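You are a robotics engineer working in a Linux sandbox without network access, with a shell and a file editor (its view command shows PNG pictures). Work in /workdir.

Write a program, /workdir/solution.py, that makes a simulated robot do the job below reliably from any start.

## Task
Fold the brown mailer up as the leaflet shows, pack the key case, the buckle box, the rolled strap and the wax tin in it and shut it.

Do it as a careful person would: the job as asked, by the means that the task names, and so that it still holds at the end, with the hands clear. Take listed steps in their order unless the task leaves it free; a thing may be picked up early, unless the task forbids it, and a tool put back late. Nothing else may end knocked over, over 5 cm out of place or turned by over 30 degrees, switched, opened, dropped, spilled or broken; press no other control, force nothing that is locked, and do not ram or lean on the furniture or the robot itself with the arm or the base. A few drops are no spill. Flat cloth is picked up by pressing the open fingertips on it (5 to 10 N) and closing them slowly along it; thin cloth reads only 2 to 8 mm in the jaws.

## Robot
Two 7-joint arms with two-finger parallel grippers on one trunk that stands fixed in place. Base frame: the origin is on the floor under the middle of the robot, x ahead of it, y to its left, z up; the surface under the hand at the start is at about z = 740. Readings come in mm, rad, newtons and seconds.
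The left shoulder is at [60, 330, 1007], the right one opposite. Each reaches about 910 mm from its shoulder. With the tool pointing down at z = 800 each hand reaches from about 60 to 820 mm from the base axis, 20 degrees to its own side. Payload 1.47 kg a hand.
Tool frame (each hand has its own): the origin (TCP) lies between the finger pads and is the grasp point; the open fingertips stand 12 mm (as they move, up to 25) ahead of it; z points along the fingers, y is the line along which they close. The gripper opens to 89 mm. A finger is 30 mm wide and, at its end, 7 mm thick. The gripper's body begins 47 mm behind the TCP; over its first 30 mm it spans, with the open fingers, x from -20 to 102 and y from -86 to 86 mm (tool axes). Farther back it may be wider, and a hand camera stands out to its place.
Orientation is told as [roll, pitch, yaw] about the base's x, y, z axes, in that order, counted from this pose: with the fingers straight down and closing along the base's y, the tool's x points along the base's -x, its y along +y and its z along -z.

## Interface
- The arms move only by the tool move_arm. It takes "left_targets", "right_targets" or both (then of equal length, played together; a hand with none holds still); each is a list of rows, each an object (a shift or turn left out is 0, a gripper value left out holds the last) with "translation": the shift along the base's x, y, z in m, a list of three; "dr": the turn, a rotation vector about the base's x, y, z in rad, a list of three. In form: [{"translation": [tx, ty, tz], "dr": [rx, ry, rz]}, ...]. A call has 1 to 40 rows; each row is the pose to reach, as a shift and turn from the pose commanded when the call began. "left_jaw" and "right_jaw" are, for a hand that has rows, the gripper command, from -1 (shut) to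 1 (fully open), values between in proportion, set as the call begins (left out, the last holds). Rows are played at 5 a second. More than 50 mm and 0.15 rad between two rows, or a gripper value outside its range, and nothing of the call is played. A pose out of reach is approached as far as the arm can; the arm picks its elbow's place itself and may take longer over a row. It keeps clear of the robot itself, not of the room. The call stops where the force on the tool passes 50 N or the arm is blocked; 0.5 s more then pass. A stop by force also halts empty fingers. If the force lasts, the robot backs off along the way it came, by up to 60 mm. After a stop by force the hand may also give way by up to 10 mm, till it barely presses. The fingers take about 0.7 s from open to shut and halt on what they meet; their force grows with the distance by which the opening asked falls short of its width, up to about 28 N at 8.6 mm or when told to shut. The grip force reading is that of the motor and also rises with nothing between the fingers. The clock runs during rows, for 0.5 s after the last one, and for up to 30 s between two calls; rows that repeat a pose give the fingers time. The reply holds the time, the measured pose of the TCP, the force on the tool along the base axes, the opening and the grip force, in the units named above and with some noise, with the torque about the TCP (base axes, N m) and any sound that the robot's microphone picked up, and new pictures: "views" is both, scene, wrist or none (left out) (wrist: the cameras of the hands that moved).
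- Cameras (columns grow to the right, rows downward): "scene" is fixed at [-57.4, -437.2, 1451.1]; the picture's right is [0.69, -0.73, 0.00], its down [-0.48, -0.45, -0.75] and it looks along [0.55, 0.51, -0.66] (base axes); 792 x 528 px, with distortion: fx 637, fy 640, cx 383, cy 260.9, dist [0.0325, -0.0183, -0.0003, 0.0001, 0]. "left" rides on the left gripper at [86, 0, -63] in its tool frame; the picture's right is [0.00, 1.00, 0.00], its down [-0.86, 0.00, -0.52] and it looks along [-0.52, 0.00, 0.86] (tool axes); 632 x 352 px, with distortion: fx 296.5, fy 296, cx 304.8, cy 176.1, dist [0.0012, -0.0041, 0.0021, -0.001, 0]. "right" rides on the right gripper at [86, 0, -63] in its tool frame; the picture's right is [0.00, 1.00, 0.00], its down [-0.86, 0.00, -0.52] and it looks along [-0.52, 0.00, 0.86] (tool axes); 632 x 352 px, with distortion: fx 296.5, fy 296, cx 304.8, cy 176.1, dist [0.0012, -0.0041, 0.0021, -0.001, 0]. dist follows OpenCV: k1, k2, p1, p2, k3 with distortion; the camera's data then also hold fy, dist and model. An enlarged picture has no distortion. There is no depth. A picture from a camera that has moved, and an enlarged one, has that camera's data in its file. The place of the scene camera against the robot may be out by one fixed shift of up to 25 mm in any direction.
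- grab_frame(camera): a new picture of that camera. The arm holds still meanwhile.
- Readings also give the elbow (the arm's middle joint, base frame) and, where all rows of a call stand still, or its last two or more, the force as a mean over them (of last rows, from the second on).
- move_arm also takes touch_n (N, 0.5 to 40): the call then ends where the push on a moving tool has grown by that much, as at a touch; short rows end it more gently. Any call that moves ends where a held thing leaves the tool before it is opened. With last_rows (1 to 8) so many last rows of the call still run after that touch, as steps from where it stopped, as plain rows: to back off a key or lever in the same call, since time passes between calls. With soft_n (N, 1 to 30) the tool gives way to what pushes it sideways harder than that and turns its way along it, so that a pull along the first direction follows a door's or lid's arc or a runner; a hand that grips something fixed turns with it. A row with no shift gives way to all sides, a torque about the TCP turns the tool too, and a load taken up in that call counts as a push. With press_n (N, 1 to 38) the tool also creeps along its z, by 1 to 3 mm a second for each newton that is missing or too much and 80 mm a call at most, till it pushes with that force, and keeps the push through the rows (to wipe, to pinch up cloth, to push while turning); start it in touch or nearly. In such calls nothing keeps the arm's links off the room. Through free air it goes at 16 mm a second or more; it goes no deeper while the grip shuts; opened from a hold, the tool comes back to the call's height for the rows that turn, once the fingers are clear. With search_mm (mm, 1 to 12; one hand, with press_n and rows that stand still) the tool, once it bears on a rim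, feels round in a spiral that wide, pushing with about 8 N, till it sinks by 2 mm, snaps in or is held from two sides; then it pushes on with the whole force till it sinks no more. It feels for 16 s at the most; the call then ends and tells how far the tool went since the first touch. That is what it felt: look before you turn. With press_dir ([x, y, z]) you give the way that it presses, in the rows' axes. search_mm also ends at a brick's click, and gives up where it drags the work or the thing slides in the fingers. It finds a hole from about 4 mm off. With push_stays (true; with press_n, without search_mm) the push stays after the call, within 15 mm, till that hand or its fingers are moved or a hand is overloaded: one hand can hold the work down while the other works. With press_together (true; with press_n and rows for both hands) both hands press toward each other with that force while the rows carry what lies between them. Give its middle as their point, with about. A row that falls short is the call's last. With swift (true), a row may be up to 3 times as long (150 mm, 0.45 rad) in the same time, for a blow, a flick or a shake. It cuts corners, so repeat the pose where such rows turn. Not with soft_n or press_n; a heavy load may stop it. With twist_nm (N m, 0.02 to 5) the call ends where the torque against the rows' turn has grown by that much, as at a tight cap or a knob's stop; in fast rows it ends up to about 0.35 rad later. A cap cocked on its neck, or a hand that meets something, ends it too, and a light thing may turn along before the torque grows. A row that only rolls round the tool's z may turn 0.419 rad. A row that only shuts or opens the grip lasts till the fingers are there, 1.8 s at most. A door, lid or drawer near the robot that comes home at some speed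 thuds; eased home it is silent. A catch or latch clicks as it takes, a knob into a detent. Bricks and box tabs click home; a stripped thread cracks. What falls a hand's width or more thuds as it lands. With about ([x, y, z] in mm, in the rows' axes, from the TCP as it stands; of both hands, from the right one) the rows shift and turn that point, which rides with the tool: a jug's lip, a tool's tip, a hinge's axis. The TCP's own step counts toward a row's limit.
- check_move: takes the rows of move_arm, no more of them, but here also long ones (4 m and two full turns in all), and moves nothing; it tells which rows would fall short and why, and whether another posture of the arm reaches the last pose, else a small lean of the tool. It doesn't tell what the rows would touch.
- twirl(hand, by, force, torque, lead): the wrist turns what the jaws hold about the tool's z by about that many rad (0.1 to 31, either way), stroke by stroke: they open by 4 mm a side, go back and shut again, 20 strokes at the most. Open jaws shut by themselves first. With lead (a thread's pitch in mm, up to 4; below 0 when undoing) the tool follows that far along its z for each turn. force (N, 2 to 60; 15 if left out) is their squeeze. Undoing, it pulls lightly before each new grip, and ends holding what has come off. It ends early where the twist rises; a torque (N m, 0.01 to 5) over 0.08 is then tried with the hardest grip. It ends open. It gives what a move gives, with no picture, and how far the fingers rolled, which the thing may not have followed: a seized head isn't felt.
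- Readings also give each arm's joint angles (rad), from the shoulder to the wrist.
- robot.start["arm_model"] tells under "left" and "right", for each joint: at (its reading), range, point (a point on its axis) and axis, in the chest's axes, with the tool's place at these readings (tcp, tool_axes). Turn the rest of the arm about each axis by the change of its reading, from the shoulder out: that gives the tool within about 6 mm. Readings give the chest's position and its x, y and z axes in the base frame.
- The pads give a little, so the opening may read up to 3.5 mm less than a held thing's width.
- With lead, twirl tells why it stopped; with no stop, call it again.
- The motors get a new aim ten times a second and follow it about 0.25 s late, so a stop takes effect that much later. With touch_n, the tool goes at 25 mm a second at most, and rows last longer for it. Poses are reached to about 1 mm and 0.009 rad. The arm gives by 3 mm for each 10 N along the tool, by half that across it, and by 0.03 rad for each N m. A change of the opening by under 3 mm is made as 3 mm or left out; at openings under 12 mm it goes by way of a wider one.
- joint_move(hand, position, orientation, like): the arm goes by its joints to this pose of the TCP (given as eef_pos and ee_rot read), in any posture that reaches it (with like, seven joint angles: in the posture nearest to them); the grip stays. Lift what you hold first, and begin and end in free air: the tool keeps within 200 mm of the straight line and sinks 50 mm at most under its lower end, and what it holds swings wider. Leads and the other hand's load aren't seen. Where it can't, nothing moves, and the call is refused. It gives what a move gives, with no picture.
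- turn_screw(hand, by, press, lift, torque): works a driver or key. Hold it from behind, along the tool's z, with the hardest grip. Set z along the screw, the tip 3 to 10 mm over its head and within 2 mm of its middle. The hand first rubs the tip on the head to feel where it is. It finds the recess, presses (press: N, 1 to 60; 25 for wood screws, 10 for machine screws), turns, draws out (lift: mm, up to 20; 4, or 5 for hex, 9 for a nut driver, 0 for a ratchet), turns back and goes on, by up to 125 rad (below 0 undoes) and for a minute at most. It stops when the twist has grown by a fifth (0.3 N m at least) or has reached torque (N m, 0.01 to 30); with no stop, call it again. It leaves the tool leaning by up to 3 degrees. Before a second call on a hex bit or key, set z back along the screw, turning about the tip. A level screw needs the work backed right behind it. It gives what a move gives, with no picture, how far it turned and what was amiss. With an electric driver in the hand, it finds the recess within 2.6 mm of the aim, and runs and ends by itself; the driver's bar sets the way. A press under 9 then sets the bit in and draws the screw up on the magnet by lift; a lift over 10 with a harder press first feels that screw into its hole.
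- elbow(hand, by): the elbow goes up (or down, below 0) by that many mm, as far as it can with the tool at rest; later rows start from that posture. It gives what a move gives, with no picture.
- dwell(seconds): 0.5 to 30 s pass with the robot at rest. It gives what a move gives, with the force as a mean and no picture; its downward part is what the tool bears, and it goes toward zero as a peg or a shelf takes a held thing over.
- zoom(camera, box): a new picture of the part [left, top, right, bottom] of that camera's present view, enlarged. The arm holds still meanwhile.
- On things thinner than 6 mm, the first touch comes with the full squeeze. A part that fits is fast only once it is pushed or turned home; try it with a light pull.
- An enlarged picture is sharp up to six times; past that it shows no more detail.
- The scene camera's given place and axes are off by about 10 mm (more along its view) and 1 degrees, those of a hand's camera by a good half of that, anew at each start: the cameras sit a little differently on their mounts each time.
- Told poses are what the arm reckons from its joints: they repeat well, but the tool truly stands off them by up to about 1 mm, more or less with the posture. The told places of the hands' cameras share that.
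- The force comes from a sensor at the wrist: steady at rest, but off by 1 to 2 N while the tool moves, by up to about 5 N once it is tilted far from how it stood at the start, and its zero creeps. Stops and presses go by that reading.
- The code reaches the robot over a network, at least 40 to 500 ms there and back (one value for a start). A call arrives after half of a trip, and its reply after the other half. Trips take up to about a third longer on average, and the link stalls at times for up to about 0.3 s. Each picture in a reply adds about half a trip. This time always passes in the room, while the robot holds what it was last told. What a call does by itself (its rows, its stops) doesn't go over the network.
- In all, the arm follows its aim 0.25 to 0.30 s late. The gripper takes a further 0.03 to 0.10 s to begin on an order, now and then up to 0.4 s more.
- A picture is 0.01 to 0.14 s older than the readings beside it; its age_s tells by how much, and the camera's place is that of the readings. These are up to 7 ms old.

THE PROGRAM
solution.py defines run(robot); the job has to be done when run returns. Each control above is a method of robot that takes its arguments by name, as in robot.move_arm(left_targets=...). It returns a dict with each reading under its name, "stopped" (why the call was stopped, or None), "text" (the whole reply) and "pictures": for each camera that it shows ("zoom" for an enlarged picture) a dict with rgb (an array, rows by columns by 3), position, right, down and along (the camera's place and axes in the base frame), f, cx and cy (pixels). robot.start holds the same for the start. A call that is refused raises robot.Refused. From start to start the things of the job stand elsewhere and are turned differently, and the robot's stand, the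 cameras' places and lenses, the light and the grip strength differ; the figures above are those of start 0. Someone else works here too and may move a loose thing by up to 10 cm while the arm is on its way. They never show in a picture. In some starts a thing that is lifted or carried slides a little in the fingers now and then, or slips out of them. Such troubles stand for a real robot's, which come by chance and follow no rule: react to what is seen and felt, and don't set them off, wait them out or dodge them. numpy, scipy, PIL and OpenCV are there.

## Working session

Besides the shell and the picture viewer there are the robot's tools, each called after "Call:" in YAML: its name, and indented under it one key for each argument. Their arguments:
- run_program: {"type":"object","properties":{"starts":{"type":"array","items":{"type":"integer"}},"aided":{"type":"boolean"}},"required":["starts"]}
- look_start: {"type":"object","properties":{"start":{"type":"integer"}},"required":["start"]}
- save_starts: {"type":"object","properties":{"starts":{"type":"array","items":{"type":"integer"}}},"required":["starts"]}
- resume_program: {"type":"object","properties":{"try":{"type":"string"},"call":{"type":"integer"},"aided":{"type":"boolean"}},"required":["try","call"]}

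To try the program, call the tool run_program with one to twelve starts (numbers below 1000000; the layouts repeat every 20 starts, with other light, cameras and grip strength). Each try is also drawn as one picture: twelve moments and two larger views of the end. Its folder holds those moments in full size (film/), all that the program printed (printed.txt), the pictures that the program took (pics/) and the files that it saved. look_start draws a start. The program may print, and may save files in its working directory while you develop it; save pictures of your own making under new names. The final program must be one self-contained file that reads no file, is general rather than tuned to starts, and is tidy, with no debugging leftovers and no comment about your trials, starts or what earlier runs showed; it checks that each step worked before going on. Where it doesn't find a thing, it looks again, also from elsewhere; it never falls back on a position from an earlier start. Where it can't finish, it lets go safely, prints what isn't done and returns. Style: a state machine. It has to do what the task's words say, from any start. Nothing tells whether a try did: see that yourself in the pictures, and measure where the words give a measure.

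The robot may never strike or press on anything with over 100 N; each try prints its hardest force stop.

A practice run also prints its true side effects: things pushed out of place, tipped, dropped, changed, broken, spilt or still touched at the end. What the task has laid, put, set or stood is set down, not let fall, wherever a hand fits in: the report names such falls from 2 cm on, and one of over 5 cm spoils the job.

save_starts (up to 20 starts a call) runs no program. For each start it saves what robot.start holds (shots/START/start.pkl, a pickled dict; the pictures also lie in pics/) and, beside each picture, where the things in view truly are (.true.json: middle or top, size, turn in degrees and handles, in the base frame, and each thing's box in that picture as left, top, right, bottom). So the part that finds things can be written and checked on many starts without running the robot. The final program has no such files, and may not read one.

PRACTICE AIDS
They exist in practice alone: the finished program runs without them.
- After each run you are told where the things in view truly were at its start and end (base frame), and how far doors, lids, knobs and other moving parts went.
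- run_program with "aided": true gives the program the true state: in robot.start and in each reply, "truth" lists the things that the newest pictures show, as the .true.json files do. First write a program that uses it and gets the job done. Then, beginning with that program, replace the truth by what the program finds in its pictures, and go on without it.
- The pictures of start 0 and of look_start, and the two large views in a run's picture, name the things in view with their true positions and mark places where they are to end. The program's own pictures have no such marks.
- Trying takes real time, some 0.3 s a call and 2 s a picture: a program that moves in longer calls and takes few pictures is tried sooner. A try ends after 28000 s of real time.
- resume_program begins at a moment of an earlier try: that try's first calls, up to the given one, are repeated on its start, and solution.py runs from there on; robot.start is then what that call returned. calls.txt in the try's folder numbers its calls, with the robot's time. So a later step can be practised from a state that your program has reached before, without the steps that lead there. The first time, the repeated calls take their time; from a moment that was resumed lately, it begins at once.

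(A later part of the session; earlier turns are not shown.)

```bash
cd /workdir && cat src/c_vision.py
```

```text
# ---------------------------------------------------------------- seeing


class View:
    """A picture, its camera and the colour of each pixel as hue shares that hardly change with the light."""

    def __init__(self, name, picture, mount=np.zeros(6)):
        self.name, self.mount = name, mount
        axes = np.column_stack([picture["right"], picture["down"], picture["along"]])
        self.told = Pose(picture["position"], Rotation.from_matrix(axes).as_matrix())
        self.correct(mount)
        self.focus = vec(picture["f"], picture.get("fy", picture["f"]))
        self.middle, self.dist = vec(picture["cx"], picture["cy"]), picture.get("dist", np.zeros(5))
        rgb = cv2.GaussianBlur(picture["rgb"].astype(np.float32), (0, 0), 0.7)
        red, green, blue = np.moveaxis(rgb, 2, 0)
        total, self.warmth = red + green + blue + 1, red - green
        self.red, self.yellow, self.light = 100 * self.warmth / total, 100 * (green - blue) / total, total / 260
        self.lit = total > 75
        table = self.lit & (abs(self.red + 10.5) < 6) & (abs(self.yellow - 6) < 7)
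        if table.mean() > 0.05:  # the green table serves as a colour card
            self.red -= np.median(self.red[table]) + 10.5
            self.yellow -= np.median(self.yellow[table]) - 6
            self.light /= np.median(self.light[table])
        card = self.lit & (self.red > 2.5) & (self.red < 15) & (self.yellow > 4.5) & (self.yellow < 15)
        table = self.lit & (abs(self.red + 10.5) < 5.5) & (abs(self.yellow - 6) < 5.5)
        self.kind = card.astype(np.float32) - table  # 1 card, -1 table, 0 anything else

    def correct(self, error):
        """Corrects the camera's told place by a shift and a turn in its own axes."""
        self.camera = self.told @ Pose(error[:3], cv2.Rodrigues(np.radians(error[3:]))[0])

    def project(self, points):
        seen = self.camera.inverse()(points)
        flat = np.clip(seen[..., :2] / np.maximum(seen[..., 2:], 5), -6, 6)
        r2 = np.minimum((flat ** 2).sum(-1, keepdims=True), 2)
        k1, k2, p1, p2, k3 = self.dist
        skew = 2 * flat * (flat @ vec(p2, p1))[..., None] + r2 * vec(p2, p1)
        return (flat * (1 + r2 * (k1 + r2 * (k2 + r2 * k3))) + skew) * self.focus + self.middle

    def outline(self, points):
        return cv2.convexHull(self.project(points).astype(np.float32))[:, 0]

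    def cover(self, outlines):
        """The pixels that polygons cover."""
        mask = np.zeros(self.kind.shape, np.uint8)
        for outline in outlines:
            cv2.fillPoly(mask, [np.round(outline * 8).astype(np.int32)], 1, shift=3)
        return mask


def sample(image, pixels):
    pixels = pixels.astype(np.float32)
    return cv2.remap(image, pixels[..., 0], pixels[..., 1], cv2.INTER_LINEAR, borderValue=0)


def climb(score, start, steps, halvings):
    """The values near `start` with the highest score, by steps along each of them in turn."""
    best, top, steps = np.array(start, float), score(np.array(start, float)), np.diag(steps).astype(float)
    for _ in range(halvings + 1):
        gained = True
        while gained:
            gained = False
            for step in (*steps, *-steps):
                while step.any() and (value := score(best + step)) > top:
                    best, top, gained = best + step, value, True
        steps /= 2
    return best, top


class TableMap:
    """A grid over the table, 4 mm to a cell."""

    CELL = 4.0
    CORNER = vec(60, -560)
    SHAPE = (240, 320)

    @classmethod
    def points(cls, height):
        cells = np.moveaxis(np.indices(cls.SHAPE), 0, -1)
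        return np.dstack([cells * cls.CELL + cls.CORNER, np.full(cls.SHAPE, height)])

    @classmethod
    def cells(cls, points):
        """The (column, row) of each point."""
        return ((points[..., :2] - cls.CORNER) / cls.CELL)[..., ::-1]

    @classmethod
    def kinds(cls, views):
        """What each view shows at each cell."""
        return np.array([sample(view.kind, view.project(cls.points(TABLE))) for view in views])

    @classmethod
    def hull(cls, region):
        if not region.any():
            raise Trouble("the table is not to be seen")
        outline = cv2.convexHull(np.argwhere(region)[:, ::-1].astype(np.int32))
        return cv2.fillConvexPoly(np.zeros(cls.SHAPE, np.uint8), outline, 1)

    @classmethod
    def table(cls, views):
        """The cells between those that the views show as table."""
        return cls.hull(cv2.blur(cls.kinds(views).sum(0), (9, 9)) < -0.8)

    @classmethod
    def peak(cls, values):
        return vec(*np.unravel_index(values.argmax(), values.shape)) * cls.CELL + cls.CORNER


def rim_samples(outline, spacing=7):
    """Points along a panel's outline, and the outward direction at each."""
    corners = np.array([(x, y, 0) for x, y in outline], float)
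    ends = np.roll(corners, -1, axis=0)
    way = np.sign(np.cross(corners, ends)[:, 2].sum())
    points, normals = [], []
    for a, b in zip(corners, ends):
        count = int(np.linalg.norm(b - a) / spacing)
        points += [a + (b - a) * (k + 0.5) / count for k in range(count)]
        normals += [way * np.cross(unit(b - a), Z)] * count
    return np.array(points), np.array(normals)


RIMS = {name: rim_samples(panel[3]) for name, panel in PANELS.items()}
FACES = {name: np.array([[(x, y, z) for x, y in panel[3]] for z in (0, CARD)]) for name, panel in PANELS.items()}


class Mailer:
    """Where the mailer is (x, y, yaw) and how far its creases are folded."""

    def __init__(self, place, angles):
        self.place, self.angles = np.array(place, float), dict(angles)
        self.frame = level_pose(*self.place[:2], TABLE, self.place[2])

    def changed(self, angles):
        return Mailer(self.place, {**self.angles, **angles})

    def moved(self, place):
        return Mailer(place, self.angles)

    def loose(self):
        """The creases that stand free, and by how many degrees each may be off."""
        play = {name: 4 for name, angle in self.angles.items() if abs(angle) > 3}
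        if "back" in play or "lid" in play:
            play.update(dict.fromkeys(("back", "lid", "tuck", "left wing", "right wing"), 4))
        for name in HAND.values():
            if self.angles[name + " inner"] > 85:
                play = {crease: off for crease, off in play.items() if not crease.startswith(name) or "wing" in crease}
                play.update(front=1, back=1)
        return play

    @cached_property
    def panels(self):
        return {name: self.frame @ folded(name, self.angles) for name in PANELS}

    def cover(self, view):
        faces = [face for name, pose in self.panels.items() for face in pose(FACES[name])]
        return view.cover(np.split(view.project(np.vstack(faces)), np.cumsum([len(face) for face in faces])[:-1]))

    def overlap(self, views):
        """The card that this shape covers in the pictures less the bare table that it covers, in pixels."""
        return sum(float(view.kind[self.cover(view) > 0].sum()) for view in views)

    def misfit(self, views):
        """The share of bare table among the pixels that this shape covers."""
        kinds = np.concatenate([view.kind[self.cover(view) > 0] for view in views])
        return (np.sum(kinds < 0) + 100) / (np.sum(kinds != 0) + 100)

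    def edges(self, view, reach):
        """Points of the outline against the table: (panel, point in the blank, outward in the picture, pixel seen)."""
        cover, steps, found = self.cover(view).astype(np.float32), np.arange(-reach - 3, reach + 3.1, 0.5), []
        for name, pose in self.panels.items():
            points, normals = RIMS[name]
            eye = pose.inverse()(view.camera.p) - points
            # Where the dark cut edge shows, the outline seems to lie halfway down it.
            points = points + Z * CARD * np.where((eye * normals).sum(1) > 0, 0.5, eye[:, 2] > 0)[:, None]
            pixels = view.project(pose(points))
            along = view.project(pose(points + np.cross(normals, Z))) - pixels
            out = along[:, ::-1] * vec(1, -1) / (np.linalg.norm(along, axis=1, keepdims=True) + 1e-9)
            covered = sample(cover, pixels[:, None] + out[:, None] * vec(-4, -2, 2, 4)[:, None])
            way = covered @ vec(0.5, 0.5, -0.5, -0.5)
            line = pixels[:, None] + (out * np.sign(way)[:, None])[:, None] * steps[:, None]
            warmth, kind = sample(view.warmth, line), sample(view.kind, line)
            fall = (warmth[:, 3:-9] - warmth[:, 9:-3]) * (kind[:, 1:-11] > 0.5) * (kind[:, 12:] < -0.5)
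            for row in np.flatnonzero((np.abs(way) > 0.9) & (fall.max(1) > 8)):
                near = slice(fall[row].argmax() + 2, fall[row].argmax() + 11)
                slope = np.maximum(-np.diff(warmth[row, near]), 0) ** 2
                offset = (steps[near][1:] - 0.5) @ slope / slope.sum()
                normal = out[row] * np.sign(way[row])
                found.append((name, points[row], normal, pixels[row] + normal * offset))
        return found


def fit(mailer, views, mounts=None, reaches=(14, 6, 3, 2)):
    """Fits the mailer's place, its loose creases and, if given, the cameras' `mounts` to the outlines seen.

    Each view may be off a little more, as the arm is. Returns the mailer and how unsure its place is, in mm.
    """
    loose = mailer.loose()
    cameras, first = list(mounts or ()), 3 + len(loose)
    start = np.concatenate([mailer.place, [mailer.angles[name] for name in loose],
                            np.zeros(6 * len(views) + 6 * len(cameras))])
    doubt = vec(10, 10, 3, *loose.values(), *([0.6] * 3 + [0.1] * 3) * len(views),
                *([5] * 3 + [0.5] * 3) * len(cameras))

    @lru_cache(maxsize=4)
    def shape(*values):
        return mailer.moved(values[:3]).changed(dict(zip(loose, values[3:])))

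    def apply(values):
        errors = values[first:].reshape(-1, 6)
        if cameras:
            mounts.update(zip(cameras, errors[len(views):]))
        for view, error in zip(views, errors):
            view.correct(error + (mounts[view.name] if cameras else view.mount))
        return shape(*values[:first])

    def misses(values):
        poses = np.array([np.column_stack([pose.R, pose.p]) for pose in apply(values).panels.values()])
        return np.concatenate([((view.project(np.einsum("nij,nj->ni", poses[panel], points)) - seen) * out).sum(1)
                               for view, panel, points, out, seen in matches])

    values, spread = start.copy(), doubt
    for reach in reaches:
        matches = []
        for view in views:
            if found := apply(values).edges(view, reach):
                names, points, out, seen = zip(*found)
                matches.append((view, [list(PANELS).index(name) for name in names],
                                np.column_stack([points, np.ones(len(points))]), np.array(out), np.array(seen)))
        if not matches:
            break
        miss = misses(values)
        J = np.column_stack([(misses(values + 0.01 * step) - miss) / 0.01 for step in np.diag(doubt)])
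        change = np.zeros(len(values))
        for _ in range(8):
            weight = 1 / (1 + ((miss + J @ change) / (reach / 3)) ** 2)
            covariance = np.linalg.inv(J.T @ (J * weight[:, None]) + np.eye(len(values)))
            change = -covariance @ (J.T @ (miss * weight) + (values - start) / doubt)
        values, spread = values + change * doubt, np.sqrt(np.diag(covariance)) * doubt
    return apply(values), max(spread[:3] * vec(1, 1, 2.5))


def search(mailer, views, step):
    """Slides and turns the mailer's shape to where it covers most card."""
    return mailer.moved(climb(lambda place: mailer.moved(place).overlap(views), mailer.place,
                              (step, step, step / 4), int(np.log2(step / 2)))[0])


def find_blank(views):
    """The flat blank's rough place, from no more than the pictures."""
    card = np.clip(TableMap.kinds(views).sum(0), -0.3, 1) * TableMap.table(views)
    middle = TableMap.peak(cv2.GaussianBlur(card, (0, 0), 110 / TableMap.CELL))
    flat = dict.fromkeys(PANELS, 0.0)
    guesses = [Mailer((*middle - 57 * vec(cos(yaw), sin(yaw)), yaw), flat) for yaw in range(-180, 180, 15)]
    guesses.sort(key=lambda guess: -guess.overlap(views))
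    return max((search(guess, views, 32) for guess in guesses[:3]), key=lambda guess: guess.overlap(views))


class Room:
    """How far each spot on the table is from anything that stands on it, and from its front edge."""

    def __init__(self, views, blank):
        bare = TableMap.kinds(views).min(0) < -0.9
        free = bare.astype(np.uint8)
        for name, pose in blank.panels.items():
            outline = np.round(TableMap.cells(pose(FACES[name][0]))).astype(np.int32)
            cv2.polylines(cv2.fillPoly(free, [outline], 1), [outline], True, 1, 3)
        labels = cv2.connectedComponents(cv2.morphologyEx(free, cv2.MORPH_CLOSE, np.ones((3, 3))))[1]
        self.free = free = labels == labels[tuple(TableMap.cells(blank.frame.p).astype(int)[::-1])]
        inland = np.cumsum(TableMap.hull(bare & free), axis=0)
        self.clear, self.inland = self.depth(free | (inland < 8)), self.depth(inland > 0)

    @staticmethod
    def depth(region):
        """How deep each cell lies in the region; below zero outside it."""
        inside, outside = (cv2.distanceTransform(part.astype(np.uint8), cv2.DIST_L2, 5) for part in (region, ~region))
        return (inside - outside) * TableMap.CELL

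    def behind(self, view):
        """The pixels that have free table for their backdrop."""
        pixels = np.moveaxis(np.indices(view.kind.shape)[::-1], 0, -1)
        rays = np.dstack([(pixels - view.middle) / view.focus, np.ones(view.kind.shape)]) @ view.camera.R.T
        spots = view.camera.p + rays * (TABLE - view.camera.p[2]) / np.minimum(rays[..., 2:], -0.05)
        return sample(self.free.astype(np.float32), TableMap.cells(spots)) > 0.5

    def choose(self, start, station):
        """The place near the station's own that has the room it needs, also on the way there from `start`."""
        def lack(depth, place, points):
            cells = TableMap.cells(level_pose(*place[:2], TABLE, place[2])(points))
            return max(0, 15 - sample(depth, cells[None]).min()) ** 2

        def score(place):
            off = (place - station.place) / np.where(place < station.place, station.below, station.above)
            return -(off @ off + lack(self.inland, place, station.on_table) + lack(self.clear, place, station.needs)
                     + sum(lack(self.clear, start + (place - start) * part, station.sweeps) / 4 for part in (.3, .5, .7)))

        return max((climb(score, first, (16, 16, 4), 3) for first in (station.place, start)), key=lambda f: f[1])[0]


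def good_pixels(good, view):
    """1 where the picture shows the thing's colour or its print, -1 elsewhere, 0 where it is too dark to tell."""
    mask = cv2.morphologyEx((view.lit & good.colour(view)).astype(np.uint8), cv2.MORPH_OPEN, np.ones((3, 3)))
    for outline in cv2.findContours(mask, cv2.RETR_EXTERNAL, cv2.CHAIN_APPROX_SIMPLE)[0]:
        cv2.fillConvexPoly(mask, cv2.convexHull(outline), 1)
    return np.where(mask, 1, -1.0 * view.lit).astype(np.float32)


def fit_good(good, views, guess, steps):
    """The pose near `guess` (by x, y, z and yaw) that fits the thing's outlines, and the least share that agrees."""
    pixels, points = [good_pixels(good, view) for view in views], rims(good)

    def covered(values):
        pose = guess @ level_pose(*values)
        for view, image in zip(views, pixels):
            outline = view.outline(pose(points))
            yield image[view.cover([outline]) > 0].sum(), cv2.contourArea(outline) + 1

    steps = vec(*steps) * vec(1, 1, 1, good.length != good.width)
    values = climb(lambda values: sum(hits for hits, _ in covered(values)), np.zeros(4), steps, 4)[0]
    return guess @ level_pose(*values), min(hits / area for hits, area in covered(values))


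def round_about(good, pose, view, image):
    """What an image of the view shows on the ground just round a thing."""
    return sample(image, view.project(pose(rims(good) * vec(1.4, 1.4, 0)))[None])


def place_good(good, views, guess):
    """The same for a thing that lies on the board or on the bare table."""
    pose = fit_good(good, views, guess, (8, 8, 0, 8))[0]
    level = TABLE if np.mean(round_about(good, pose, views[0], views[0].kind)) < -0.4 else BOARD
    return fit_good(good, views, pose + Z * (level - pose.p[2]), (4, 4, 0, 4))


def find_good(good, view, near):
    """The pose of a thing on the table or the board, from one picture of the region `near` it, or None."""
    points, pixels = TableMap.points(BOARD + 15), good_pixels(good, view)
    seen = np.maximum(sample(pixels, view.project(points)), 0) * TableMap.table([view])
    blob = np.subtract(*(cv2.GaussianBlur(seen, (0, 0), size / TableMap.CELL) for size in (12, 30)))
    blob *= np.exp(-(np.linalg.norm(points[..., :2] - near[:2], axis=2) / 300) ** 2)
    for _ in range(3):
        spot = TableMap.peak(blob)
        fits = [place_good(good, [view], level_pose(*spot, BOARD, yaw))
                for yaw in ((0, 60, 120) if good.length != good.width else (0,))]
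        pose, share = max(fits, key=lambda f: f[1])
        alone = np.mean(round_about(good, pose + Z * 15, view, pixels)) < -0.4
        if share > 0.6 and alone and np.linalg.norm(pose.p[:2] - spot) < 30:
            return pose
        blob[np.linalg.norm(points[..., :2] - spot, axis=2) < 45] = 0
    return None
```

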